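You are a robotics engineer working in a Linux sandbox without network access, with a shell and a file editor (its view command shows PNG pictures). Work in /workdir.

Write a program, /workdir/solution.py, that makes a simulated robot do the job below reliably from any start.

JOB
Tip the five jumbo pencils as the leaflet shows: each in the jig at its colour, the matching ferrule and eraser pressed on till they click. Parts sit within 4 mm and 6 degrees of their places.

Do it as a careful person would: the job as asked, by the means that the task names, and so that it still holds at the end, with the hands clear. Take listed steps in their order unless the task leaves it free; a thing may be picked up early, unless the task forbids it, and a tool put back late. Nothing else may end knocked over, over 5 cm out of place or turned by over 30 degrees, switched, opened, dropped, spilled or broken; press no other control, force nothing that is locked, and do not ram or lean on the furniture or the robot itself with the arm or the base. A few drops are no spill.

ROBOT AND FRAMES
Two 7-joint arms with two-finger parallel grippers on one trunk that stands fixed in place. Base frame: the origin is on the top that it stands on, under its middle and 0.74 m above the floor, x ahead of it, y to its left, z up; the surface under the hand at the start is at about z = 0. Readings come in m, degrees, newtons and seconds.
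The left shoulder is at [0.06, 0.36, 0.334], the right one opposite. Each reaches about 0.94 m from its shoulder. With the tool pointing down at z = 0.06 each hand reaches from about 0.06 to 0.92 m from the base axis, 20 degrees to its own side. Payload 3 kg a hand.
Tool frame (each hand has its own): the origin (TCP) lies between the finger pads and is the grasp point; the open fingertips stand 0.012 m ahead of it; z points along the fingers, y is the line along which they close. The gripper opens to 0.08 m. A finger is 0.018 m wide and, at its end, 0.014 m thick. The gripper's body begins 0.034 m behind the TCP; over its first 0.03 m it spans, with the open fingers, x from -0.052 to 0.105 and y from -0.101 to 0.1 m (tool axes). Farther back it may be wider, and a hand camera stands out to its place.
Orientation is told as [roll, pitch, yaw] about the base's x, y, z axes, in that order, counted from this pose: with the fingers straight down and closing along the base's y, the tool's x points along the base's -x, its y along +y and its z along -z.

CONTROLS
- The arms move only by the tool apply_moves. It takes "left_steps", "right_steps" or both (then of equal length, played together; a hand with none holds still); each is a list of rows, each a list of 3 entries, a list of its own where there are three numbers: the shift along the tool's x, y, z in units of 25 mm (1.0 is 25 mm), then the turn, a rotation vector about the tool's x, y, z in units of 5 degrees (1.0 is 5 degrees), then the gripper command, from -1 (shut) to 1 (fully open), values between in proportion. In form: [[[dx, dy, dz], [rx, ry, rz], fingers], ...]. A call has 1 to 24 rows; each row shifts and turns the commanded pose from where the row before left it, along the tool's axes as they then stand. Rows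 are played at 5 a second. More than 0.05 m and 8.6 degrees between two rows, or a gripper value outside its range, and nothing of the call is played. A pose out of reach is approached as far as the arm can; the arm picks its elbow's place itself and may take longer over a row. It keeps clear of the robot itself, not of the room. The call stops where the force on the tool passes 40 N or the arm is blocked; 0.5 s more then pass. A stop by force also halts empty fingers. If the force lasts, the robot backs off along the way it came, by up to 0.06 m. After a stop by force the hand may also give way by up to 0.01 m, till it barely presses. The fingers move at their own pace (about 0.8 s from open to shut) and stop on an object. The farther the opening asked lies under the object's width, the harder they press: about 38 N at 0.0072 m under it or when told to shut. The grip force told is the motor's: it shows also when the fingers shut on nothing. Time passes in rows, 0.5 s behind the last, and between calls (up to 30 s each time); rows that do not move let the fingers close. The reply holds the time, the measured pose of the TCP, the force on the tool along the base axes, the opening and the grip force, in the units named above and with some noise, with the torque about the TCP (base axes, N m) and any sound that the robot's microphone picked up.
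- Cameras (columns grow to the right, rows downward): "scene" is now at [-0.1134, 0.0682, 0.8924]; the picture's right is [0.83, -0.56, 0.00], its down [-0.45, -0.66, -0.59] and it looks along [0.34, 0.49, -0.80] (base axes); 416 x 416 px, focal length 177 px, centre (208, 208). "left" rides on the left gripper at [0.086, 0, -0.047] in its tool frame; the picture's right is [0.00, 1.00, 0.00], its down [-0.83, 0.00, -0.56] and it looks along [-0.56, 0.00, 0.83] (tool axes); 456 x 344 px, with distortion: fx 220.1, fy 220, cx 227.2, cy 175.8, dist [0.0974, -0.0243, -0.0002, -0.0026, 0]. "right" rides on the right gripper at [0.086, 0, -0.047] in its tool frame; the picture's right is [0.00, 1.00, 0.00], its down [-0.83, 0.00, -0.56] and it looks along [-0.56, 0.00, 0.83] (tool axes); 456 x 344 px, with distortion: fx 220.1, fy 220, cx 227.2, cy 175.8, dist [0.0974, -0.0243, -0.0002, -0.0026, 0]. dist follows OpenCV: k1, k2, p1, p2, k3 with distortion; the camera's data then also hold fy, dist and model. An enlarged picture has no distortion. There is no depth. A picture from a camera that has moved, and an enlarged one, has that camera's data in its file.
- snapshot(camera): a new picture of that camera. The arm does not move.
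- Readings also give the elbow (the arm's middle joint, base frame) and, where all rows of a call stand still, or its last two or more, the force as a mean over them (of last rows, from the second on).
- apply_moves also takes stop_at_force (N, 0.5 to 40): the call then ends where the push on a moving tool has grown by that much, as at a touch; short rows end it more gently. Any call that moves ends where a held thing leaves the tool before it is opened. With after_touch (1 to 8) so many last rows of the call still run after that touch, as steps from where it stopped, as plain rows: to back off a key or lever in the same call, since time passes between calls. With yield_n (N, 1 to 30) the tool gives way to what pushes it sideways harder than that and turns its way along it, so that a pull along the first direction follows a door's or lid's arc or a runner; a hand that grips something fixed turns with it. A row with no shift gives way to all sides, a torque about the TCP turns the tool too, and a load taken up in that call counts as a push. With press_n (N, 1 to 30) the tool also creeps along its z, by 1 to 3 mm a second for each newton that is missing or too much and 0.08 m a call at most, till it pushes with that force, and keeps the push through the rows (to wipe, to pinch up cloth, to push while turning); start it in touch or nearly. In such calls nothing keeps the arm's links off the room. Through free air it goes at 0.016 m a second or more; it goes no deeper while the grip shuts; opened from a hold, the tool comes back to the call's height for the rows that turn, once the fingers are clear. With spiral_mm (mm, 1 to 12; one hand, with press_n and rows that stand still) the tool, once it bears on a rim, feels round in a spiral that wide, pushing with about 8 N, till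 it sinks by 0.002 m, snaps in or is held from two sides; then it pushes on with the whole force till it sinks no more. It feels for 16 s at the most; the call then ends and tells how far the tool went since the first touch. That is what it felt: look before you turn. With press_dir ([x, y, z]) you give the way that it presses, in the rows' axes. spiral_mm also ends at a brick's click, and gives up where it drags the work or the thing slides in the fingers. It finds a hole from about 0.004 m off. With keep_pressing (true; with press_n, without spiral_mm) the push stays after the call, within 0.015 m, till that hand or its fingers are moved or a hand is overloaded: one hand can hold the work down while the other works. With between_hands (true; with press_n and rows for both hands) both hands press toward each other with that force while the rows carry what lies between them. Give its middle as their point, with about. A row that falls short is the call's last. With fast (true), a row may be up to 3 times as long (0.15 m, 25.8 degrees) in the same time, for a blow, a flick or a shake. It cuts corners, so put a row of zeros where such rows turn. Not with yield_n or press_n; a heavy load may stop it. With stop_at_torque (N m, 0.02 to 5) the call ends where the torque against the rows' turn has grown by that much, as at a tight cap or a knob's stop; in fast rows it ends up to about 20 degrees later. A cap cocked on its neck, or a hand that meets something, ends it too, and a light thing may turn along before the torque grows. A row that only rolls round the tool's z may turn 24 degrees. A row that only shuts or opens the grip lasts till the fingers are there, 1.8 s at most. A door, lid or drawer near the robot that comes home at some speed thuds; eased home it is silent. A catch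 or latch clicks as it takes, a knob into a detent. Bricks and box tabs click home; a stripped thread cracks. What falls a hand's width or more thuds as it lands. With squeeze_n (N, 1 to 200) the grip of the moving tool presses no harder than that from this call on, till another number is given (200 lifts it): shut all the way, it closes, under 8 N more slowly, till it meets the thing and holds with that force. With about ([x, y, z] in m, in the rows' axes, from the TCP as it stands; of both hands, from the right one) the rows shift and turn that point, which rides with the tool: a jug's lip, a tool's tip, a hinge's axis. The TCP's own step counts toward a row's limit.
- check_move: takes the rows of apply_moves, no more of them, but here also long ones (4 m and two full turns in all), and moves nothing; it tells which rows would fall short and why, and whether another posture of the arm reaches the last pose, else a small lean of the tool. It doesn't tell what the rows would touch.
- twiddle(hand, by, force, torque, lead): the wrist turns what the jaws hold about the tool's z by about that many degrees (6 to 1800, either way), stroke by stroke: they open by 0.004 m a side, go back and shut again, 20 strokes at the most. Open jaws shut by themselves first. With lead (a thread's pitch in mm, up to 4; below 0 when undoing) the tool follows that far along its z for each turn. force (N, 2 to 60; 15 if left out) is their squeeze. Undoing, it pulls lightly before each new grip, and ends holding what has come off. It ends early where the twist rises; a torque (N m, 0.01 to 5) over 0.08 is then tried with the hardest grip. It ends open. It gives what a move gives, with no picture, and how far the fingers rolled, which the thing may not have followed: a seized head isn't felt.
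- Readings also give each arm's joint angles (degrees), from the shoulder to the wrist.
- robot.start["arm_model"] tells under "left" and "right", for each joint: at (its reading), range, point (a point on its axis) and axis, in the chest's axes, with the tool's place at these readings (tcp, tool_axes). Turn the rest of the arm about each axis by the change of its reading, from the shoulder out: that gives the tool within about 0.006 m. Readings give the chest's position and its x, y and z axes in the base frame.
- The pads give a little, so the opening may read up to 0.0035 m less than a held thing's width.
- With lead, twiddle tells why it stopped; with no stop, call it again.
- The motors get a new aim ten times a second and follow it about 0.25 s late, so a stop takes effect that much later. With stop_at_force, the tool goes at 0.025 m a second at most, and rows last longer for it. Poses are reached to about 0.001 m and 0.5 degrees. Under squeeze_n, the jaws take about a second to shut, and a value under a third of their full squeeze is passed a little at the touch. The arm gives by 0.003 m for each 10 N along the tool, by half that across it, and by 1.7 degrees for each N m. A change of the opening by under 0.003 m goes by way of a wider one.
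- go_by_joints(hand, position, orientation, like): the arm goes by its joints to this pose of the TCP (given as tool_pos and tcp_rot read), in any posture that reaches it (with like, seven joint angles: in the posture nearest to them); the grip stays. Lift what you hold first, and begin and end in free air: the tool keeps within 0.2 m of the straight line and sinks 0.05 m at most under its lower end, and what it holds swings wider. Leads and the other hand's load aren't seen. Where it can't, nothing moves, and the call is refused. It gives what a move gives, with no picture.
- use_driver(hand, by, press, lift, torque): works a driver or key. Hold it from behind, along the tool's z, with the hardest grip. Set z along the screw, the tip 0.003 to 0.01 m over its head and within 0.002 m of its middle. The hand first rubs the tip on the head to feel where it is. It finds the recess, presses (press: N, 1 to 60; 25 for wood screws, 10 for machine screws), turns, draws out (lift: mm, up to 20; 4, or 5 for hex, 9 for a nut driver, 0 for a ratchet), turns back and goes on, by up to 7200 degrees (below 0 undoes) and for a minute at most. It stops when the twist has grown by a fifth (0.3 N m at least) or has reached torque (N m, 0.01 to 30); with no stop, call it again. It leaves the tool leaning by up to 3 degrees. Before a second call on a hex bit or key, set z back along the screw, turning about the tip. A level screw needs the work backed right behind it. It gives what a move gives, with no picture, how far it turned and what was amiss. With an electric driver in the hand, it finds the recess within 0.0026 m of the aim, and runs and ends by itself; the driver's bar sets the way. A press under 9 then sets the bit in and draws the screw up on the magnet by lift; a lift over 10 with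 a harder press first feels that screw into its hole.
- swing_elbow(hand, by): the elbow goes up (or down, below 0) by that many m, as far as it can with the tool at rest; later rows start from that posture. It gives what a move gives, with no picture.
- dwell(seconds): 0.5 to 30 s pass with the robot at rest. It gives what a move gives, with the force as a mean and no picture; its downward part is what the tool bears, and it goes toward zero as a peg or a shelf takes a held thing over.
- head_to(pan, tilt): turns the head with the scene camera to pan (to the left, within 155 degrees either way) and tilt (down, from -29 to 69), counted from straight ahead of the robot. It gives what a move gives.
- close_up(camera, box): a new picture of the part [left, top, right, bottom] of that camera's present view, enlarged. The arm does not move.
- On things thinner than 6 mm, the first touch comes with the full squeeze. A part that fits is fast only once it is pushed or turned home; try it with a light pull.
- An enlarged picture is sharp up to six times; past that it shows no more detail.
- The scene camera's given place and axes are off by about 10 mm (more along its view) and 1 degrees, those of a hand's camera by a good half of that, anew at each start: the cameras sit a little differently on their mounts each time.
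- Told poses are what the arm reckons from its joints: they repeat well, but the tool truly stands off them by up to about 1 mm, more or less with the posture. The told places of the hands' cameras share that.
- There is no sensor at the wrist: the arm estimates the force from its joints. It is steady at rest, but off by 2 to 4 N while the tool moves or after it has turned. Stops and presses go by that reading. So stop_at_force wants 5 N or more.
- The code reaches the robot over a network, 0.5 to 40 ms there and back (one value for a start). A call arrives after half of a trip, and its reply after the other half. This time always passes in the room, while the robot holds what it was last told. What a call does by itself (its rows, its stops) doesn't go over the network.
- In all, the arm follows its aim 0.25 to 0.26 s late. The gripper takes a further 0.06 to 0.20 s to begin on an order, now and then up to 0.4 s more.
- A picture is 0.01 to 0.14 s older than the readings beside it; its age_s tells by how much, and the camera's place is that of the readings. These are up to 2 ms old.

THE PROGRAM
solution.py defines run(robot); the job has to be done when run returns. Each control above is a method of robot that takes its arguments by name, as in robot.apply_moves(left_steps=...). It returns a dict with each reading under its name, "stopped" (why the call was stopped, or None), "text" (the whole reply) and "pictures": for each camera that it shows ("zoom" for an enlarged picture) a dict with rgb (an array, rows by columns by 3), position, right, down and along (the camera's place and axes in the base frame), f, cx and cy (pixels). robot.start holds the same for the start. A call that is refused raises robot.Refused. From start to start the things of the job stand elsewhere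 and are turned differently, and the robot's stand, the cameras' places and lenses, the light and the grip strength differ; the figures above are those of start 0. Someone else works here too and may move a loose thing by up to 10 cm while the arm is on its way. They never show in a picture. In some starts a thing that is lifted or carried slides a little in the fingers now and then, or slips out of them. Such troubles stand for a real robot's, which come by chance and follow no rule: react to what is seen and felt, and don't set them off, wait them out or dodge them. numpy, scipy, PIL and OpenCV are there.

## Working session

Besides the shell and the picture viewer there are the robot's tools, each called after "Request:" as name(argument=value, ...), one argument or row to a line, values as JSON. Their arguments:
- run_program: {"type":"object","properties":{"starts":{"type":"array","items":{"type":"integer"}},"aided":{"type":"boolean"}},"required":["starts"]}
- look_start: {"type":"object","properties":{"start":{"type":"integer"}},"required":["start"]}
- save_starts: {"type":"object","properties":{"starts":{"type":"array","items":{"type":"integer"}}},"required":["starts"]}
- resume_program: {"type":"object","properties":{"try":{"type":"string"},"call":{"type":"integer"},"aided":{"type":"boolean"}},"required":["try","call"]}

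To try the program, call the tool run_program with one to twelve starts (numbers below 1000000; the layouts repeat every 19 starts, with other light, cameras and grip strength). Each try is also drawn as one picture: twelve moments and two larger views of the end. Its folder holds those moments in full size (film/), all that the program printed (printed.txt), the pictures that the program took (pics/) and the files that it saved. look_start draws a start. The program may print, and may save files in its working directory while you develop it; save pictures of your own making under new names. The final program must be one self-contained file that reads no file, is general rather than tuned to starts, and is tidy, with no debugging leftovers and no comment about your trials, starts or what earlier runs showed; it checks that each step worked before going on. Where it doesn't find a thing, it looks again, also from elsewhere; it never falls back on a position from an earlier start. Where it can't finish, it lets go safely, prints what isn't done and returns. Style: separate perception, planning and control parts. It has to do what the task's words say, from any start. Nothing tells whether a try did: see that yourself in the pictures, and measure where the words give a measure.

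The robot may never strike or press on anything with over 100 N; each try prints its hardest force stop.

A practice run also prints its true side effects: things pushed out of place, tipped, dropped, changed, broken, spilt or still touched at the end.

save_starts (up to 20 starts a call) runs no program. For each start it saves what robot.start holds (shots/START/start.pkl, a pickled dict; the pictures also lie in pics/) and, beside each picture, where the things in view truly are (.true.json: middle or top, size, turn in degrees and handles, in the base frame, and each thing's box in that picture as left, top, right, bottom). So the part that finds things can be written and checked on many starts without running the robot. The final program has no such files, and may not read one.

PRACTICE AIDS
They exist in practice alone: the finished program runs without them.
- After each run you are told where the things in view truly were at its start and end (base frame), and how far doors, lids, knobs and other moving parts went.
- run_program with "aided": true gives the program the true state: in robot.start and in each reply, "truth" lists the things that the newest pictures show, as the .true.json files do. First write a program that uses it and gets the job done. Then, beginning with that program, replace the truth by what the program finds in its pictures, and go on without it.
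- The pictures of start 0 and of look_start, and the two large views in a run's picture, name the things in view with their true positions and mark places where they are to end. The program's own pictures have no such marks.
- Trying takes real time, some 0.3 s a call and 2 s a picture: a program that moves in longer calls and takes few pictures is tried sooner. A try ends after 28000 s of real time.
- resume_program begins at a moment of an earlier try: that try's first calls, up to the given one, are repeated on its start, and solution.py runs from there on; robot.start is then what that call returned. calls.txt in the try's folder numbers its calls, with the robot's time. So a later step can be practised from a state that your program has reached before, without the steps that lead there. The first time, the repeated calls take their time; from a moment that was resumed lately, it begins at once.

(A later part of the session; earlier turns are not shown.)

```bash
cd /workdir && cat src/5_motion.py src/6_grips.py
```

```text
# ======================================================================================
# Planning: where the arms may go, and how a part is gripped
# ======================================================================================

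TRAVEL_HEIGHT = 0.19    # what the hand and its load clear on their way, if they can
PLUMB_RISE = 0.03       # the hand stops this far over its goal for a look, then goes straight down
HAND_GAP = 0.0008
FOOT_GAP = -0.002       # by the robot's own guard, which is generous
ARM_GAPS = (0.012, 0.015, 0.03, 0.03)   # limb to things, hand to limb, wrist to trunk, arm to arm
TRAVEL_GAPS = (0.012, 0.008, 0.02, 0.015, 0.03, 0.045)   # all these gaps, on longer ways
PARKED = np.array([-40.0, -45.0, 0.0, 140.0, 0.0, 85.0, 0.0])


class Obstacles:
    """Solids, stacked for quick distance queries."""

    def __init__(self, solids):
        self._middle = np.array([s.pose.p for s in solids])[:, None]
        self._axes = np.array([s.pose.R for s in solids])
        self._half = np.array([s.half for s in solids], float)[:, None]
        self._radius = np.array([s.radius for s in solids])[:, None]

    def _distances(self, points, which=slice(None)):
        local = (points - self._middle[which]) @ self._axes[which]
        return rounded_box_distance(local, self._half[which], self._radius[which])

    def gaps(self, points, margins=0.0, reach=0.03):
        """The least gap between the points and each solid that may be within reach of them."""
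        centre = points.mean(0, keepdims=True)
        spread = np.max(np.linalg.norm(points - centre, axis=1) + margins)
        near = self._distances(centre)[:, 0] < spread + reach
        return (self._distances(points, near) - margins).min(1)


class Room:
    """The free space of one arm, with its fingers at some opening and perhaps a load."""

    def __init__(self, model, solids, other_arm, opening, load=None, shunned=(), barred=()):
        self.model = model
        self._obstacles = Obstacles(solids)
        self._other_arm = other_arm
        self._shunned = shunned   # tool poses that have been tried in vain
        self._barred = barred     # tool poses that this arm has failed to reach
        self._points, self._margins = hand_points(round(opening, 3))
        if load is not None:
            heights = np.linspace(0.007, load.part.kind.length - 0.007, 14)
            self._points = np.vstack([self._points, load.grip.apply(np.outer(heights, UP))])
            self._margins = np.r_[self._margins, np.full(len(heights), 0.007)]

    def lowest(self, tool):
        return (tool.apply(self._points)[:, 2] - self._margins).min()

    def hand_gaps(self, tool):
        return self._obstacles.gaps(tool.apply(self._points), self._margins)

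    def hand_gap(self, tool):
        return self.hand_gaps(tool).min(initial=self.lowest(tool))

    def foot_gap(self, tool):
        centres = tool.apply(GUARDED[:, :3])
        return min((foot.distance(centres) - GUARDED[:, 3]).min() for foot in self.model.feet)

    def crowding(self, tool):
        """A cost that grows as things come close to the hand; infinite if they would touch."""
        foot_gap = self.foot_gap(tool)
        if foot_gap < FOOT_GAP or any(_likeness(tool, old) > 0.98 for old in self._barred):
            return np.inf
        gaps = self.hand_gaps(tool)
        if gaps.min(initial=self.lowest(tool)) < HAND_GAP:
            return np.inf
        tight, near = (np.sum(np.maximum(0, 1 - gaps / reach) ** 2) for reach in (0.008, 0.03))
        likeness = sum(_likeness(tool, old) for old in self._shunned)
        return 4 * tight + near + 1000 * max(0, 0.004 - foot_gap) + 3.5 * likeness

    def arm_gaps(self, joints):
        """The gaps that a posture leaves, in the order of ARM_GAPS."""
        centres, radii = self.model.balls(joints)
        hand = self.model.tool(joints).apply(self._points[::2]), self._margins[::2]
        trunk, wrist = self.model.TRUNK, self.model.WRIST
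        limb = centres[trunk.stop:], radii[trunk.stop:]
        return np.array([
            self._obstacles.gaps(*limb).min(initial=(limb[0][:, 2] - limb[1]).min()),
            _ball_gap(hand, (centres[:wrist.start], radii[:wrist.start])),
            _ball_gap((centres[wrist], radii[wrist]), (centres[trunk], radii[trunk])),
            min(_ball_gap(hand, self._other_arm), _ball_gap(limb, self._other_arm))])

    def posture(self, tool, near=None):
        """A clear posture for a tool pose: an easy one, or one that follows on from `near`."""
        if self.hand_gap(tool) < HAND_GAP or self.foot_gap(tool) < FOOT_GAP:
            return None
        options = self.model.postures(tool, margin=6.0 if near is None else 3.0)
        cost = self.strain(options)
        if near is not None:
            change = joint_distance(options, near)
            options, cost = options[change < 35], (cost + change / 10)[change < 35]
        return next((joints for joints in options[np.argsort(cost)[:24:2]]
                     if (self.arm_gaps(joints) > ARM_GAPS).all()), None)

    def strain(self, joints):
        """How awkward a posture is: near its limits, twisted, across, stretched or folded."""
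        cramped = np.maximum(0, 1 - self.model.slack(joints) / 25) ** 2
        twisted = (joints[..., 2] / 70) ** 2 + (joints[..., 4] / 90) ** 2
        beyond = np.maximum(0, (joints[..., [0, 3, 5]] - (45, 100, 20)) * (1, -1, -1) / 25) ** 2
        return 3 * cramped.sum(-1) + twisted + beyond.sum(-1)

    def unease(self, joints):
        """The strain of a posture, and a cost for coming near the other arm."""
        return self.strain(joints) + 100 * max(0, 0.055 - self.arm_gaps(joints)[-1])

    def lookouts(self, tool, joints):
        """Poses left and right of a tool pose, from which the camera sees what is under it."""
        across = tool.R[:, 1]
        back = 0.03 * max(0, unit(tool.R @ CAMERA_MOUNT.p)[2]) * np.cross(across, UP)
        shares = (1, 0.7) if self.lowest(tool) > 0.1 else ()
        for share, rise in itertools.product(shares, (0, 0.015, 0.03)):
            tools = [tool.shifted(share * (back + across * aside) + UP * rise)
                     for aside in np.linspace(-0.025, 0.025, 5)]
            if all(self.hand_gap(each) > 0.005 and self.posture(each, joints) is not None
                   for each in tools):
                return tools[::4]
        return [tool]

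    def climb(self, joints, height, drift):
        """The posture after the tool has risen as much of that height as it can, and the rise."""
        start, risen = self.model.tool(joints), 0.0
        for rise in np.linspace(PLUMB_RISE, height, 2 + int(height / 0.025)):
            higher = self.posture(raised(start, rise, drift), near=joints)
            if higher is None:
                break
            joints, risen = higher, rise
        return joints, risen

    def route(self, start, goal):
        """Postures that lead from start to goal on straight lines in joint space."""
        def gaps_at(joints):
            tool = self.model.tool(joints)
            return np.r_[self.hand_gap(tool), self.foot_gap(tool), self.arm_gaps(joints)]

        def is_free(joints):
            wanted = [gaps + 0.0005 * joint_distance(joints, end) for end, gaps in ends]
            return self.model.tool(joints).R[2, 2] < 0.1 \
                and (gaps_at(joints) > np.min([TRAVEL_GAPS, *wanted], axis=0)).all()

        ends = [(joints, gaps_at(joints) - 0.002) for joints in (start, goal)]
        for stops in self._detours(start, goal):
            legs = list(zip([start] + stops, stops + [goal]))
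            if all(map(is_free, itertools.chain(stops, *(_samples(a, b) for a, b in legs)))):
                return [stop for a, b in legs
                        for stop in np.linspace(a, b, 2 + int(joint_distance(a, b) / 45))[1:]]
        raise NoWay("no free way for the arm")

    def _detours(self, start, goal):
        yield []
        for rise in (0.06, 0.12, 0.2):
            higher = [self.posture(self.model.tool(q).shifted(UP * rise)) for q in (start, goal)]
            higher = [q for q in higher if q is not None]
            yield from ([q] for q in higher)
            yield higher
        chance = np.random.default_rng(0)
        low, high = (self.model.limits + (10, -10)).T
        for spread in np.linspace(8, 45, 400):
            for around in ([(start + goal) / 2], [start, goal]):
                yield [np.clip(q + chance.normal(0, spread, 7), low, high) for q in around]


def _samples(start, goal):
    """Postures between two others, spread out at first and then filling in."""
    samples = np.linspace(start, goal, 3 + int(joint_distance(start, goal) / 1.5))[1:-1]
    return itertools.chain(*(samples[first::4] for first in (3, 1, 2, 0)))


def _likeness(tool, other):
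    """One for the same tool pose, falling to nought as it is turned further from it."""
    same_place = np.linalg.norm(tool.p - other.p) < 0.02
    return same_place * max(0, 1 - np.linalg.norm(tool.R - other.R) / 1.2)


def _ball_gap(some, others):
    return (cdist(some[0], others[0]) - some[1][:, None] - others[1]).min()


def joint_distance(a, b):
    """The largest change of a joint, counting less for those that move the hand less."""
    return (np.abs(a - b) * (1, 1, 1, 1, 0.6, 0.6, 0.4)).max(-1)


def raised(tool, rise, drift):
    """A tool pose on the way up: plumb at first, then drifting sideways as it rises."""
    return tool.shifted(UP * rise + drift * max(0, rise - PLUMB_RISE))


def viewpoint(target, yaw, pitch, distance):
    """The tool pose from which the hand camera looks straight at a point."""
    axes = tool_axes(yaw, pitch)
    return Pose(target - axes @ CAMERA_MOUNT.apply(UP * distance), axes)


def station(ahead, across):
    """The tool pose from which the hand camera looks down on the bench from high up."""
    return viewpoint(np.array([ahead, across, 0]), 0, 34, 0.43)


def calibration_postures(room, target, count=9):
    """Postures from which the camera sees a point in ways that differ as much as possible."""
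    for distances, step, most in (((0.27, 0.35, 0.43), 30, 1.5), ((0.3, 0.37, 0.44, 0.5), 15, 3)):
        tools = [viewpoint(target, yaw, pitch, distance) for distance in distances
                 for yaw in range(-180, 180, step) for pitch in (0, 20, 40, 55)]
        options = [(tool, room.posture(tool)) for tool in tools if room.hand_gap(tool) > 0.02]
        options = [(tool, q) for tool, q in options if q is not None and room.unease(q) < most]
        if len(options) > count:
            break
    chosen = options[:1]
    while len(chosen) < min(count, len(options)):
        chosen.append(max(options, key=lambda option: min(
            np.linalg.norm(option[0].R - tool.R) for tool, _ in chosen)))
    return sorted((q for _, q in chosen), key=lambda q: q[-1])


# --- Grips, and the ways down to a part and to its seat

APPROACH_OPENING = 0.026
UPRIGHT_SLANTS = (0, 12, -12, 25, -25, 38, 46, 51, 54)
RIGHTING_SLANTS = (-42, -48, -55, -63, 63, -72, 72)
LYING_SLANTS = (90, -78, 78, -63, 63, -48, 48)


@dataclass
class Load:
    part: Part
    grip: Pose   # the part's pose in the tool frame


@dataclass
class Descent:
    """A tool pose, and the posture above it from which the tool goes down."""
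    tool: Pose
    hover: np.ndarray
    cost: float


def grip_pose(kind, slant, lying, bare, aside=0.0):
    """A part between the pads, slanted against the fingers, with its foot sticking out."""
    axes = tool_axes(0, slant).T
    out = -axes[:, 2]
    side = 1 if out[0] > 0 else -1
    through = np.array([aside, 0, 0.004])
    if lying:
        lowest_corner = np.array([-side * FINGER_HALF_WIDTH, 0, FINGERTIP])
        through = lowest_corner + side * np.cross(Y, out) * (kind.radius - 0.0015)
    to_edges = ((side * FINGER_HALF_WIDTH, 0, FINGERTIP) - through)[::2]
    in_pads = (np.abs(to_edges) / np.maximum(np.abs(out[::2]), 1e-6)).min()
    return Pose(through + out * (in_pads + bare + 0.0025 * min(1, abs(slant) / 35)), axes)


def grips(part, for_seating):
    """The ways of holding a part as it stands or lies."""
    kind = part.kind
    if part.upright and not part.inverted:
        return [grip_pose(kind, slant, False, kind.bare, aside) for slant in UPRIGHT_SLANTS
                for aside in ((0,) if for_seating else (0, 0.004, -0.004))]
    if for_seating or part.inverted:
        return [grip_pose(kind, slant, True, kind.bare) for slant in RIGHTING_SLANTS]
    return list(fetching_grips(kind, 360 // len(part.poses)))


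def fetching_grips(kind, most_skew):
    """Grips that only serve to shift a lying part: a tip may also be held askew or end to end."""
    middle = Pose(UP * kind.length / 2)
    offsets = np.linspace(-0.054, 0.054, 7) if kind is PENCIL else (0, 0.005, -0.005, 0.009, -0.009)
    for slant, offset in itertools.product(LYING_SLANTS, offsets):
        at_middle = grip_pose(kind, slant, True, kind.length / 2 - 0.012 + offset) @ middle
        inside = min(FINGER_HALF_WIDTH - abs(at_middle.p[0]), FINGERTIP - at_middle.p[2])
        for skew in range(0, most_skew, 180 if kind is PENCIL else 10):
            if kind is PENCIL or inside > (0.002 if 10 < skew % 90 < 80 else -0.001):
                yield Pose(at_middle.p, at_middle.R @ turn(X, skew)) @ middle.inverse()


def tight_grips(part):
    """More grips to fetch a part with: shallower ones, and ones with it nearer to one finger."""
    kind = part.kind
    if part.upright and not part.inverted:
        choices = [grip_pose(kind, slant, False, bare, aside) for slant in range(-27, 56, 2)
                   for bare in (kind.bare, min(kind.bare + 0.004, kind.length - 0.007))
                   for aside in (0, 0.004)]
    else:
        choices = [grip.shifted(UP * out) for grip in grips(part, False) for out in (0, 0.002)]
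    return [grip.shifted(Y * aside) for grip in choices for aside in (0, 0.0035, -0.0035)]


def pared(solid, bench):
    """A solid with no more margin round it than a careful move needs."""
    if solid in MAST:
        return solid
    if solid in bench.clutter:
        return replace(solid, half=tuple(np.maximum(np.subtract(solid.half, 0.01), 0)))
    return Solid(solid.pose, tuple(solid.half - UP * 0.002),
                 solid.radius - 0.0045 * (solid.top > 0.1))


def is_askew(grip):
    return abs(grip.R[1, 2]) > 0.1


def opening_for(grip):
    """How wide the fingers stand while they pass a part."""
    return APPROACH_OPENING + min(0.008, 0.02 * abs(grip.R[1, 2]))


def tools_around(poses, grip):
    """The tool poses that hold a part at these poses in this grip, closing along a level line."""
    return [Pose(pose.p, pose.R @ spin) @ grip.inverse() for pose in poses
            for spin in turn(UP, range(0, 360, 10 if pose.R[2, 2] > UPRIGHT else 180))]


def tool_on(poses, grip, planned):
    """A planned tool pose, moved to where the part or its seat has now been seen."""
    return min(tools_around(poses, grip), key=lambda tool: np.linalg.norm(tool.R - planned.R))


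def between_pads(part, tool, opening, planned):
    """How a part sits in the tool once the fingers have centred it, foot and top as planned."""
    middle, axis = tool.inverse().apply(part.middle) * (1, 0, 1), part.axis @ tool.R
    askew = opening > 2 * part.kind.radius + 0.001
    axis = unit(axis * (1, askew, 1)) * np.sign(axis @ planned.R[:, 2])
    level = unit(np.cross(axis, planned.R[:, 0]))
    return Pose(middle - axis * part.kind.length / 2,
                np.column_stack([np.cross(level, axis), level, axis]))


def best_descent(room, poses, grip, budget=np.inf):
    """The roomiest and easiest descent to a part at one of these poses; None if over budget."""
    options = [(room.crowding(tool) + (angle_between(tool.R[:, 2], -UP) / 45) ** 2, tool)
               for tool in tools_around(poses, grip)]
    best = None
    for cost, tool in sorted(options, key=lambda option: option[0]):
        joints = room.posture(tool) if cost < budget else None
        if joints is None:
            continue
        below = room.unease(joints)
        wanted = TRAVEL_HEIGHT + np.linalg.norm(grip.p) - tool.p[2]
        outward = unit((tool.p - room.model.shoulder) * (1, 1, 0))
        for lean in (0, 0.4, 0.8):
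            if cost + lean + below < budget:
                hover, rise = room.climb(joints, wanted, lean * outward)
                whole = cost + lean + max(below, room.unease(hover)) + 20 * (wanted - rise)
                if rise >= min(0.06, wanted) and whole < budget:
                    best, budget = Descent(tool, hover, whole), whole - 0.05
    return best


def free_places(solids, kind, lying, around, count=9):
    """Poses for a part, standing or lying, on the clearest spots of the bench."""
    obstacles = Obstacles(solids)
    spots = [np.array([x, around[1] + y, 0.0])
             for x in np.arange(0.18, 0.47, 0.02) for y in np.arange(-0.5, 0.5, 0.02)]

    def room_at(spot):
        low, high = (obstacles.gaps((spot + UP * height)[None], reach=0.17).min(initial=0.17)
                     for height in (0.005, 0.1))
        return min(low - kind.length / 2, 0.4 * high) - 0.03 * np.linalg.norm(spot - around)

    chosen = []
    for spot in sorted(spots, key=room_at, reverse=True):
        if len(chosen) < count and all(np.linalg.norm(spot - other) > 0.09 for other in chosen):
            chosen.append(spot)
    poses = [Pose(spot) for spot in chosen]
    if lying:
        poses = [Pose(spot + UP * kind.radius - axis * kind.length / 2, axes_along(axis))
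                 for spot in chosen for axis in turn(UP, range(0, 360, 30)) @ X]
    spine = np.outer(np.linspace(0, kind.length, 12), UP)
    return [pose for pose in poses if obstacles.gaps(pose.apply(spine)).min(initial=1) > 0.02]


@dataclass
class Move:
    """A part to pick, by which arm and how, and the places to leave it at (none for its seat)."""
    part: Part
    side: str
    grip: Pose
    descent: Descent
    cost: float
    places: list = None


def easy_cost(part):
    """Where seating a part costs more than this, other moves that may ease it come first."""
    return 7.0 if part.upright else 10.0


class Planner:
    """Decides which part is to go where next."""

    def __init__(self, bench, models):
        self.bench = bench
        self.models = models
        self.shunned = []   # the tool poses of attempts that have not succeeded
        self._barred = {side: [] for side in models}
        self._shifts = Counter()
        self._later_costs = {}

    def room(self, side, solids, opening=APPROACH_OPENING, load=None):
        """An arm's room while the other one is parked."""
        other = next(model for name, model in self.models.items() if name != side)
        return Room(self.models[side], solids, other.balls(PARKED), opening, load,
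                    self.shunned, self._barred[side])

    def next_move(self, due):
        """A move that seats one of the parts that are due, or that makes way for that."""
        move = next(filter(None, self._moves(due)), None)
        if move is None:
            raise Mishap(f"there is no way to grip the {due[0]}")
        self._shifts[move.part] += bool(move.places)
        return move

    def rule_out(self, move):
        """Take note that the arm did not get to the beginning of this move."""
        self._barred[move.side].append(move.descent.tool)
        self._shifts[move.part] -= 0.75 * bool(move.places)

    def places(self, part, lying):
        solids = self.bench.solids([part]) + self.bench.seated_solids(part)
        return free_places(solids, part.kind, lying, self.bench.jig.p)

    def _moves(self, due):
        """Moves in their order of preference, with None for those that are not possible."""
        yield from (self._aside(part, np.inf) for part in due if part.inverted)
        due = [part for part in due if not part.inverted]
        if any(part.kind is PENCIL for part in due):
            yield from self._precautions()
        for share in (1, 1.5, np.inf):
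            for part in due:
                yield self._seating(part, self.bench.solids([part]), share * easy_cost(part))
            for part in due + self.bench.tips_near(due):
                yield self._aside(part, share * easy_cost(part) - 2)
        yield from (self._aside(part, np.inf, tight=True) for part in due)

    def _precautions(self):
        """Moves of the tips that will be hard to get at once the pencils stand in the jig."""
        tips = sorted(self.bench.loose_tips(), key=self._later_cost)
        trapped = [tip for tip in tips if np.isinf(self._later_cost(tip))]
        yield from (self._aside(tip, self._later_cost(tip)) for tip in tips
                    if self._later_cost(tip) > easy_cost(tip))
        yield from (self._aside(tip, 2 * easy_cost(tip)) for tip in self.bench.tips_near(trapped))
        yield from (self._aside(tip, np.inf, tight=True) for tip in trapped)

    def _picks(self, part, choices, solids, budget, spread=3):
        """The easiest beginnings of a move, with one of these grips."""
        picks = []
        for side, grip in itertools.product(self.models, choices):
            room, doubt = self.room(side, solids, opening_for(grip)), 3 * is_askew(grip)
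            if descent := best_descent(room, part.poses, grip, budget - doubt):
                picks.append(Move(part, side, grip, descent, descent.cost + doubt))
                budget = min(budget, picks[-1].cost + spread)
        return sorted(picks, key=lambda pick: pick.cost)[:14]

    def _complete(self, picks, places, solids, budget):
        """The easiest whole move that begins with one of these picks; None if over budget."""
        best = None
        for pick in picks:
            room = self.room(pick.side, solids, opening_for(pick.grip))
            goals = places or [self.bench.seat(pick.part)]
            if put := best_descent(room, goals, pick.grip, budget - pick.cost):
                best = replace(pick, cost=pick.cost + put.cost, places=places)
                budget = best.cost - 0.1
        return best

    def _seating(self, part, solids, budget):
        picks = self._picks(part, grips(part, True), solids, budget, spread=np.inf)
        return self._complete(picks, None, solids, budget)

    def _later_solids(self, part):
        """What may stand around a part by the time it is due."""
        gone = [p for p in self.bench.parts if p.fitted or p.kind.seat < part.kind.seat]
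        return self.bench.solids([part, *gone]) + self.bench.seated_solids(part)

    def _later_cost(self, tip):
        """What it will cost to seat a tip from where it is now."""
        if tip.pose not in self._later_costs:
            moves = (self._seating(tip, self._later_solids(tip), share * easy_cost(tip))
                     for share in (1, 2))
            self._later_costs[tip.pose] = next((move.cost for move in moves if move), np.inf)
        return self._later_costs[tip.pose]

    def _rated_places(self, part):
        """Free places for a part, each with the cost of seating the part from there."""
        there = [replace(part, pose=place)
                 for place in self.places(part, part.inverted or not part.upright)]
        costs = {moved.pose: np.inf for moved in there}
        for side, sample in itertools.product(self.models, there[:1]):
            room = self.room(side, self._later_solids(part))
            puts = {grip: put.cost for grip in grips(sample, True)
                    if (put := best_descent(room, [self.bench.seat(part)], grip))}
            for grip, moved in itertools.product(sorted(puts, key=puts.get)[:5:2], there):
                if pick := best_descent(room, moved.poses, grip, costs[moved.pose] - puts[grip]):
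                    costs[moved.pose] = pick.cost + puts[grip]
        return costs

    def _aside(self, part, budget, tight=False):
        """A move to a free place from which the part is easy to seat."""
        if self._shifts[part] >= (1 if np.isfinite(budget) else 6):
            return None
        solids = self.bench.solids([part])
        if tight:
            slim = [pared(solid, self.bench) for solid in solids]
            picks = self._picks(part, tight_grips(part), slim, budget)
        else:
            picks = self._picks(part, grips(part, False), solids, budget)
        costs = self._rated_places(part) if picks else {}
        least = min(costs.values(), default=0)
        choices = ([place for place in costs if costs[place] <= least + slack]
                   for slack in (1.5, 4, budget))
        return next(filter(None, (self._complete(picks, places, solids, budget)
                                  for places in choices if places)), None)
```

```bash
cd /workdir && cat src/7_control.py src/8_job.py
```

```text
# ======================================================================================
# Control: one arm with its gripper and its camera
# ======================================================================================

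class Arm:
    ROW_SHIFT = 0.025
    ROW_TURN = 5.0
    ROWS_PER_CALL = 24

    def __init__(self, robot, side, readings):
        self.side = side
        self.model = ArmModel(readings["arm_model"][side], readings["chest position"])
        self.lens = Lens()
        self.load = None
        self.clicked = False
        self.hover = None           # the pose in free air from which the hand has gone down
        self._robot = robot
        self._readings = readings   # shared by both arms
        self._camera = readings["pictures"][side]
        self._fingers = 1.0
        self._offsets = []          # of the tool's place as the pictures tell it from its reading

    def _reading(self, name):
        return np.array(self._readings[f"{self.side}_{name}"], float)

    @property
    def tool(self):
        turned = Rotation.from_euler("xyz", self._reading("tcp_rot"), degrees=True)
        offset = np.median(self._offsets or [np.zeros(3)], axis=0) + UP * self.lens.level
        return Pose(self._reading("tool_pos") + offset, turned.as_matrix() @ TOOL_DOWN)

    @property
    def load_pose(self):
        return self.tool @ self.load.grip

    @property
    def joints(self):
        return self._reading("joint angles")

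    @property
    def opening(self):
        return float(self._reading("opening"))

    def holds(self, kind, grip):
        """Whether the opening is that of such a part in that grip."""
        widest = np.hypot(2 * kind.radius, kind.length * is_askew(grip))
        return 2 * kind.radius - 0.005 < self.opening < widest + 0.002

    def has_load(self):
        return self.load is not None and self.holds(self.load.part.kind, self.load.grip)

    def _command(self, control, **arguments):
        try:
            reply = control(**arguments)
        except self._robot.Refused as refusal:
            raise Mishap(f"the {self.side} arm refused: {refusal}") from refusal
        self._readings.update(reply)
        self.clicked |= any(sound in str(reply.get("heard")) for sound in ("snap", "click"))
        return reply

    def _row(self, shift=(0, 0, 0), twist=(0, 0, 0)):
        return [np.divide(shift, self.ROW_SHIFT).tolist(), np.divide(twist, self.ROW_TURN).tolist(),
                self._fingers]

    def _rows_to(self, goal, step):
        start = self.tool
        shift = goal.p - start.p
        twist = Rotation.from_matrix(start.R.T @ goal.R).as_rotvec()
        count = 1 + int(max(np.linalg.norm(shift) / step,
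                            np.degrees(np.linalg.norm(twist)) / self.ROW_TURN))
        count = min(count, self.ROWS_PER_CALL - 1)
        axes = start.R @ Rotation.from_rotvec(np.outer(np.arange(count) / count, twist)).as_matrix()
        return [self._row(shift @ now / count, np.degrees(twist) / count) for now in axes]

    def _play(self, rows, **options):
        return self._command(self._robot.apply_moves, **{f"{self.side}_steps": rows}, **options)

    def _check(self, reply):
        if reply["stopped"]:
            raise Mishap(f"the {self.side} arm stopped: {reply['stopped']}")

    def _go(self, rows, **options):
        self._check(self._play(rows + [self._row()], **options))

    def follow(self, postures):
        """Go by the joints through these postures."""
        self.hover = None
        for joints in postures:
            tool = self.model.tool(joints)
            angles = Rotation.from_matrix(tool.R @ TOOL_DOWN).as_euler("xyz", degrees=True)
            try:
                reply = self._command(self._robot.go_by_joints, hand=self.side,
                                      position=tool.p.tolist(), orientation=angles.tolist(),
                                      like=joints.tolist())
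            except Mishap:
                self._trace(joints)
            else:
                self._check(reply)
        self._go([])
        self.hover = self.tool

    def _trace(self, goal):
        """Lead the tool, step by step, along the way that it would take by the joints."""
        count = 2 + int(joint_distance(self.joints, goal) / 6)
        for joints in np.linspace(self.joints, goal, count)[1:]:
            self.glide(self.model.tool(joints))
            astray = self.model.balls(self.joints)[0] - self.model.balls(joints)[0]
            if np.linalg.norm(astray[self.model.WRIST], axis=1).max() > 0.04:
                raise Mishap(f"the {self.side} arm strays from its way")

    def can_descend(self, goal):
        """Whether the arm can go straight to a point over this pose, and then down to it."""
        rows = self._rows_to(goal.shifted(UP * PLUMB_RISE), 0.02)
        rows.append(self._row(-UP * PLUMB_RISE @ goal.R))
        return "fall short" not in self._robot.check_move(**{f"{self.side}_steps": rows})["text"]

    def glide(self, goal, step=0.02, **options):
        """Go straight to a pose."""
        self._go(self._rows_to(goal, step), **options)
        if np.linalg.norm(self.tool.p - goal.p) > 0.006:
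            raise NoWay(f"the {self.side} arm fell short")

    def head_for(self, goal):
        """Go straight to a pose, or as near to it as the arm gets."""
        self._go(self._rows_to(goal, 0.02))

    def edge(self, shift):
        """Shift slowly without turning; a touch on the way is a mishap."""
        self.glide(self.tool.shifted(shift), step=0.003, stop_at_force=9)

    def probe(self, shift):
        """Shift slowly without turning; tells whether something was touched on the way."""
        rows = self._rows_to(self.tool.shifted(shift), 0.003) + [self._row()]
        return bool(self._play(rows, stop_at_force=9)["stopped"])

    def lift(self):
        """Go gently straight up, out of a hole or away from a part."""
        self._play(self._rows_to(self.tool.shifted(UP * PLUMB_RISE), 0.005), stop_at_force=20)

    def lower(self, depth, aside=(0, 0, 0)):
        """Shift aside, then go down slowly until something is touched, by that depth at most."""
        down = self._rows_to(self.tool.shifted(-UP * depth), 0.0015)
        self._play([self._row(aside @ self.tool.R)] + down, stop_at_force=7)

    def press(self, force, **options):
        """Press straight down with a set force."""
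        down = (-UP @ self.tool.R).tolist()
        self._play([self._row()] * 12, press_n=force, press_dir=down, **options)

    def set_fingers(self, opening):
        fingers = float(2 * opening / FULL_OPENING - 1)
        if fingers != self._fingers:
            self._fingers = fingers
            self._play([self._row()] * 4)

    def picture(self, box=(0, 0, 1, 1)):
        """An enlarged picture; the box is given in fractions of the camera's view."""
        height, width = self._camera["rgb"].shape[:2]
        box = np.multiply(box, (width, height, width, height)).tolist()
        shot = self._robot.close_up(camera=self.side, box=box)["pictures"]["zoom"]
        axes = Rotation.from_matrix(np.column_stack([shot["right"], shot["down"], shot["along"]]))
        told = Pose(np.array(shot["position"]), axes.as_matrix())
        self._offsets.append((told @ CAMERA_MOUNT.inverse()).p - self._reading("tool_pos"))
        return View(np.asarray(shot["rgb"], np.uint8), shot["f"],
                    np.array([shot["cx"], shot["cy"]]) - 0.5, told, self.lens, self.opening)

    def picture_of(self, points, border):
        """An enlarged picture of these points and a border around them."""
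        local = (self.tool @ CAMERA_MOUNT @ self.lens.correction).inverse().apply(points)
        scale = self._camera["f"] / np.maximum(local[:, 2:], 0.03)
        pixels = local[:, :2] * scale + (self._camera["cx"], self._camera["cy"])
        low, high = (pixels - border * scale).min(0), (pixels + border * scale).max(0)
        size = np.array(self._camera["rgb"].shape[1::-1])
        half = np.clip(((high - low) / size).max(), 1 / 6, 1) / 2
        middle = np.clip((low + high) / 2 / size, half, 1 - half)
        return self.picture(np.r_[middle - half, middle + half].clip(0, 1))

    def panorama(self):
        """The camera's whole view, three times as sharp as a single picture."""
        wide = self.picture()
        if self.lens.gains is None:
            self.lens.gains = grey_balance(wide.rgb)
        edges = ((0, 0.35), (0.32, 0.68), (0.65, 1))
        tiles = [self.picture((left, top, right, bottom))
                 for left, right in edges for top, bottom in edges]
        return stitch(wide, tiles, 3)


# ======================================================================================
# The job
# ======================================================================================

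TRIES = 6              # setbacks after which a part is given up
TENON_OPENING = 0.01   # below this, the fingers hold a pencil by its bare end
NUDGES = (0, 0, 0.0015, -0.0015, 0.003, -0.003)   # of the aim at a seat, from attempt to attempt


class Job:
    def __init__(self, robot):
        readings = dict(robot.start)
        self.arms = [Arm(robot, side, readings) for side in ("left", "right")]
        self.bench = Bench([Part(kind, colour) for kind in KINDS for colour in COLOURS])
        self.jigs = {}      # the jig's pose as each calibrated arm reckons it
        self.done = set()   # the parts that have been fitted and then seen in their seats
        self.setbacks = Counter()
        self.planner = Planner(self.bench, {arm.side: arm.model for arm in self.arms})

    # --- Getting about

    def other(self, arm):
        return next(a for a in self.arms if a is not arm)

    def nearer_arm(self, across):
        return self.arms[int(across < 0)]

    def travel(self, arm, joints, keep_out=()):
        """Park the other arm and bring this one to a posture."""
        for mover, goal in ((self.other(arm), PARKED), (arm, joints)):
            if mover is arm or joint_distance(mover.joints, goal) > 12:
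                still = self.other(mover)
                room = Room(mover.model, self.bench.solids() + list(keep_out),
                            still.model.balls(still.joints), mover.opening, mover.load)
                mover.follow(room.route(mover.joints, goal))

    def visit(self, arm, postures, keep_out=()):
        """Yields at each of these postures that the arm gets to."""
        for joints in postures:
            try:
                self.travel(arm, joints, keep_out)
            except Mishap as mishap:
                print(f"Leaving out a viewpoint: {mishap}")
            else:
                yield

    def withdraw(self, arm):
        """Open a hand that holds nothing, and raise it to where it came down from."""
        if not arm.has_load():
            arm.load = None
            arm.set_fingers(APPROACH_OPENING)
        if arm.hover is not None and arm.hover.p[2] - arm.tool.p[2] > 0.02:
            arm.lift()
            arm.head_for(arm.hover)

    # --- Getting to know the bench

    def look_down(self, ahead, across, keep_out=(), arm=None):
        """A view of the bench around a point, in a list; an empty one if it is out of reach."""
        arm = arm or self.nearer_arm(across)
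        arm.set_fingers(FULL_OPENING)
        room = self.planner.room(arm.side, self.bench.solids() + list(keep_out), FULL_OPENING)
        joints = room.posture(station(ahead, across))
        if joints is None:
            return []
        return [arm.panorama() for _ in self.visit(arm, [joints], keep_out)]

    def survey(self, keep_out=(), wider=0.0):
        stations = zip(itertools.cycle((0.25, 0.42)), np.arange(0.35 + wider, -0.5 - wider, -0.1))
        return [view for ahead, aside in stations
                for view in self.look_down(ahead, self.bench.jig.p[1] + aside, keep_out)]

    def get_ready(self):
        """Raise the hands, find the jig, calibrate the cameras and find everything else."""
        for arm in self.arms:
            arm.head_for(arm.tool.shifted(UP * (0.40 - arm.tool.p[2])))
            out = arm.tool.p - arm.model.shoulder
            bearing = np.clip(np.degrees(np.arctan2(out[1], out[0])), -30, 30)
            arm.head_for(Pose(arm.model.shoulder + turn(UP, bearing) @ (0.37, 0, 0.07), arm.tool.R))
        unknown = [Solid.slab(Pose(X), (3, 3, 0.28))]
        for spot in itertools.product((0.3, 0.4), (0.15, -0.15, 0.45, -0.45, 0.3, 0, -0.3)):
            self.bench.jig = find_jig(self.look_down(*spot, unknown))
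            if self.bench.jig:
                break
        else:
            raise Mishap("the jig was not found")
        views = self.survey(unknown)
        for arm in self.arms[::-1]:
            own = [view for view in views if view.lens is arm.lens]
            self.calibrate(arm, own + self.look_down(0.3, arm.model.side * 0.1, unknown, arm))
        self.bench.jig = self.jigs[self.nearer_arm(self.bench.jig.p[1])]
        read_bench(views, self.bench)

    def calibrate(self, arm, views):
        jig = self.bench.jig
        unknown = [Solid.slab(Pose(X), (3, 3, 0.16)),
                   Solid.slab(Pose(X * (jig.p[0] + 0.6)), (1, 3, 0.27))]
        labels = jig.apply([jig_point(colour, LABEL_OFFSET) for colour in COLOURS])
        room = self.planner.room(arm.side, self.bench.solids() + unknown, FULL_OPENING)
        postures = calibration_postures(room, labels.mean(0))
        close_views = [arm.picture_of(labels, 0.04) for _ in self.visit(arm, postures, unknown)]
        self.travel(arm, PARKED, unknown)
        self.jigs[arm] = calibrate(arm.lens, views + close_views, views, jig)

    def look_again(self, wider=0.0):
        """Empty the hands and survey the bench afresh; gives the parts seen in their seats."""
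        self.empty_hands()
        return read_bench(self.survey(wider=wider), self.bench)

    # --- Keeping an eye on a part

    def watch(self, arm, part, views):
        """Look at a part where it ought to be, if that is in view, and correct its pose."""
        if part.fitted or part.stacked:
            leeway = MATE
        else:
            leeway = LYING if not part.upright else LEANING if part.kind is PENCIL else STANDING
        spine = np.linspace(part.at(max(0, part.span[0])), part.ends[1], 5)
        view = arm.picture_of(spine, 0.025)
        if view.sees(spine).mean() < 0.5:
            return
        if fit_rod([view], part.kind, part.colour, part.pose, leeway, part.span).match < 0.18:
            raise Mishap(f"the {part} is not where it was")
        views.append(view)
        seen = fit_rod(views, part.kind, part.colour, part.pose, leeway, part.span)
        part.pose = self.bench.rested(part.kind, seen.pose)

    def pinpoint(self, arm, part, views):
        """Watch a part under the hand from both sides, where there is room for that."""
        room = self.planner.room(arm.side, self.bench.solids(), arm.opening, arm.load)
        for lookout in room.lookouts(arm.tool, arm.joints):
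            arm.head_for(lookout)
            self.watch(arm, part, views)

    def watch_load(self, arm):
        """Check that the load is still there, and correct how it sits in the fingers."""
        part, grip = arm.load.part, arm.load.grip
        if not arm.has_load():
            raise Mishap(f"the {part} slipped out")
        if part.kind is PENCIL and arm.opening < TENON_OPENING and arm.load_pose.R[2, 2] > UPRIGHT:
            grip = grip @ Pose(UP * (np.linalg.norm(grip.p) - PENCIL.length - 0.008))
        view = arm.picture_of((arm.tool @ grip).apply(np.outer((0, part.kind.bare), UP)), 0.02)
        seen = fit_rod([view], part.kind, part.colour, view.tool @ grip, HELD, (-1, part.kind.bare))
        if seen.match > 0.5:
            grip = between_pads(replace(part, pose=seen.pose), view.tool, arm.opening, grip)
        arm.load.grip = grip

    # --- Handling a part

    def hover(self, arm, descent):
        self.planner.shunned.append(descent.tool)
        self.travel(arm, descent.hover)
        if not arm.can_descend(descent.tool):
            raise NoWay(f"the {arm.side} arm does not reach down")

    def rise(self, arm):
        """Go back up from a descent that has served its purpose."""
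        arm.head_for(arm.hover)
        self.planner.shunned.pop()

    def pick(self, arm, part, grip, descent):
        arm.set_fingers(opening_for(grip))
        self.hover(arm, descent)
        room, views = self.planner.room(arm.side, self.bench.solids([part]), arm.opening), []
        for look in (self.watch, self.pinpoint):
            look(arm, part, views)
            goal = tool_on(part.poses, grip, descent.tool)
            if room.hand_gap(goal) < min(0, room.hand_gap(descent.tool)) - 0.002:
                raise Mishap(f"there is no room to grip the {part}")
            arm.glide(goal.shifted(UP * PLUMB_RISE))
        arm.edge(goal.p - arm.tool.p)
        arm.set_fingers(0)
        if not arm.holds(part.kind, grip):
            raise Mishap(f"the fingers missed the {part}")
        arm.load = Load(part, between_pads(part, arm.tool, arm.opening, grip))
        part.note(arm.load_pose)
        part.pose = None
        arm.lift()
        self.rise(arm)
        self.watch_load(arm)

    def carry(self, arm, goals):
        """Bring the load over the best of these goals; gives the tool's pose for that goal."""
        room = self.planner.room(arm.side, self.bench.solids(), opening_for(arm.load.grip))
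        descent = best_descent(room, goals, arm.load.grip)
        if descent is None:
            raise Mishap(f"there is no room to put the {arm.load.part} down")
        self.hover(arm, descent)
        return descent.tool

    def let_go(self, arm, pose):
        """Leave the load at that pose, and see that it stays."""
        load, arm.load = arm.load, None
        load.part.pose = pose
        arm.set_fingers(opening_for(load.grip))
        arm.lift()
        self.watch(arm, load.part, [])

    def line_up(self, arm):
        """Bring the load plumb over its hole or its mate; gives the pose that it is to end in."""
        part, kind = arm.load.part, arm.load.part.kind
        seat = Pose(self.jigs[arm].apply(jig_point(part.colour, height=kind.seat)))
        goal = self.carry(arm, [seat])
        above = UP * (kind.entry + PLUMB_RISE)
        arm.glide(goal.shifted(above))
        for mate in self.bench.stack(part)[-1:]:
            mate.pose = seat.shifted(UP * (mate.kind.seat - kind.seat))
            self.pinpoint(arm, mate, [])
            seat = Pose(mate.ends[1] - UP * kind.entry)
        self.watch_load(arm)
        arm.glide(tool_on([seat], arm.load.grip, goal).shifted(above))
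        return seat

    def insert(self, arm, aim):
        """Lower the foot of the load to that point; if it lands on a rim, feel round from there."""
        part, kind = arm.load.part, arm.load.part.kind
        if not arm.probe(aim + UP * (kind.entry + 0.005) - arm.load_pose.p):
            rest = aim - arm.load_pose.p
            arm.lower(0.001 - rest[2], aside=rest * (1, 1, 0))
        landed = arm.load_pose.p[2] - aim[2]
        home = -0.006 < landed < kind.slide
        if abs(landed - kind.entry) < 0.0035 and not arm.clicked and arm.has_load():
            arm.press(8, spiral_mm=4)
            home = arm.load_pose.p[2] - aim[2] < landed - 0.6 * kind.entry
        if not arm.has_load():
            raise Mishap(f"the {part} slipped out")
        if not home and not arm.clicked:
            if kind is PENCIL and landed > 0:   # it stands on the jig, so it has slid this far
                arm.load.grip @= Pose(UP * (kind.entry - landed))
            raise Mishap(f"the {part} did not go home")

    def thumb(self, arm, part):
        """Press on the top of a tip with the shut fingers."""
        arm.set_fingers(0)
        edges = arm.tool.apply([(x, 0, FINGERTIP) for x in (-0.008, 0.008)])
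        arm.edge(part.ends[1] + UP * 0.005 - edges[edges[:, 2].argmin()])
        arm.lower(0.008)
        if not arm.clicked:
            arm.press(15)
        arm.lift()

    def mount(self, arm, nudge):
        """Put the load in its seat, and press a tip till it clicks.

        A tip that goes right home and stays silent is the wrong way up; it is left there, loose.
        """
        part = arm.load.part
        seat = self.line_up(arm)
        arm.clicked = False
        self.insert(arm, seat.p + nudge * np.cross(arm.tool.R[:, 1], UP))
        if not arm.clicked and part.kind is not PENCIL:
            arm.press(9)
        part.fitted = arm.clicked or part.kind is PENCIL
        self.let_go(arm, seat)
        if not part.fitted:
            self.thumb(arm, part)
            part.fitted, part.sense = arm.clicked, 1 if arm.clicked else -1
        self.rise(arm)

    def set_down(self, arm, places):
        goal = self.carry(arm, [place.shifted(UP * 0.004) for place in places])
        place = goal @ arm.load.grip
        self.watch_load(arm)
        arm.glide(tool_on([place], arm.load.grip, goal).shifted(UP * PLUMB_RISE))
        rest = 0 if place.R[2, 2] > UPRIGHT else arm.load.part.kind.radius
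        arm.lower(arm.load_pose.p[2] - rest + 0.001)
        self.let_go(arm, arm.load_pose)
        self.rise(arm)

    def persist(self, arm, step, variants):
        """Try a step in each of its variants till it works, as long as the hand has its load."""
        for variant in variants[:-1]:
            try:
                return step(arm, variant)
            except Mishap as mishap:
                self.withdraw(arm)
                if arm.load is None:
                    raise
                print(f"Trying again: {mishap}")
        return step(arm, variants[-1])

    def empty_hands(self):
        for arm in self.arms:
            self.withdraw(arm)
        for arm in self.arms:
            if arm.load is not None:
                places = [place for lying in (False, True)
                          for place in self.planner.places(arm.load.part, lying)]
                self.persist(arm, self.set_down, [[place.shifted(UP * slack) for place in places]
                                                  for slack in (0, 0.005, 0.01)])

    # --- The steps of the leaflet

    def carry_out(self, move):
        self.empty_hands()
        arm = next(arm for arm in self.arms if arm.side == move.side)
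        self.pick(arm, move.part, move.grip, move.descent)
        if move.places:
            self.persist(arm, self.set_down, [move.places] * 3)
        else:
            self.persist(arm, self.mount, NUDGES)

    def assemble(self):
        """Fit all pencils, then all ferrules, then all erasers; after a setback, look afresh."""
        setbacks, stale = self.setbacks, False
        while ready := [part for part in self.bench.ready_parts() if setbacks[part] < TRIES]:
            due = sorted((p for p in ready if p.kind is ready[0].kind), key=lambda p: setbacks[p])
            part, move = due[0], None
            try:
                if stale:
                    self.look_again(wider=0.07 * setbacks[part] if part.pose is None else 0)
                    stale = False
                    continue
                found = [p for p in due if p.pose is not None]
                if not found:
                    raise Mishap(f"the {part} has not been found")
                move = self.planner.next_move(found)
                part = move.part
                self.carry_out(move)
            except Mishap as mishap:
                print(f"Setback: {mishap}")
                if isinstance(mishap, NoWay) and move and not any(arm.load for arm in self.arms):
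                    self.planner.rule_out(move)
                    setbacks[part] += 0.25
                else:
                    setbacks[part] += 1 if move else 2
                    stale = True

    def work(self):
        try:
            self.get_ready()
        except Mishap as mishap:
            print(f"Starting over: {mishap}")
            self.get_ready()
        for _ in range(2):
            if len(self.done) < len(self.bench.parts):
                self.assemble()
                self.done = {part for part in self.look_again() if part.fitted}

    def stand_back(self):
        """Let go of anything that is still held, and park both arms."""
        self.empty_hands()
        self.travel(min(self.arms, key=lambda arm: joint_distance(arm.joints, PARKED)), PARKED)


def run(robot):
    job = Job(robot)
    for step in (job.work, job.stand_back):
        try:
            step()
        except Mishap as mishap:
            print(f"Cannot go on: {mishap}")
    undone = [str(part) for part in job.bench.parts if part not in job.done]
    if undone:
        print("Not fitted, or not seen in place:", ", ".join(undone))
    else:
        print("All five pencils stand in the jig with their ferrules and erasers clicked on.")
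```

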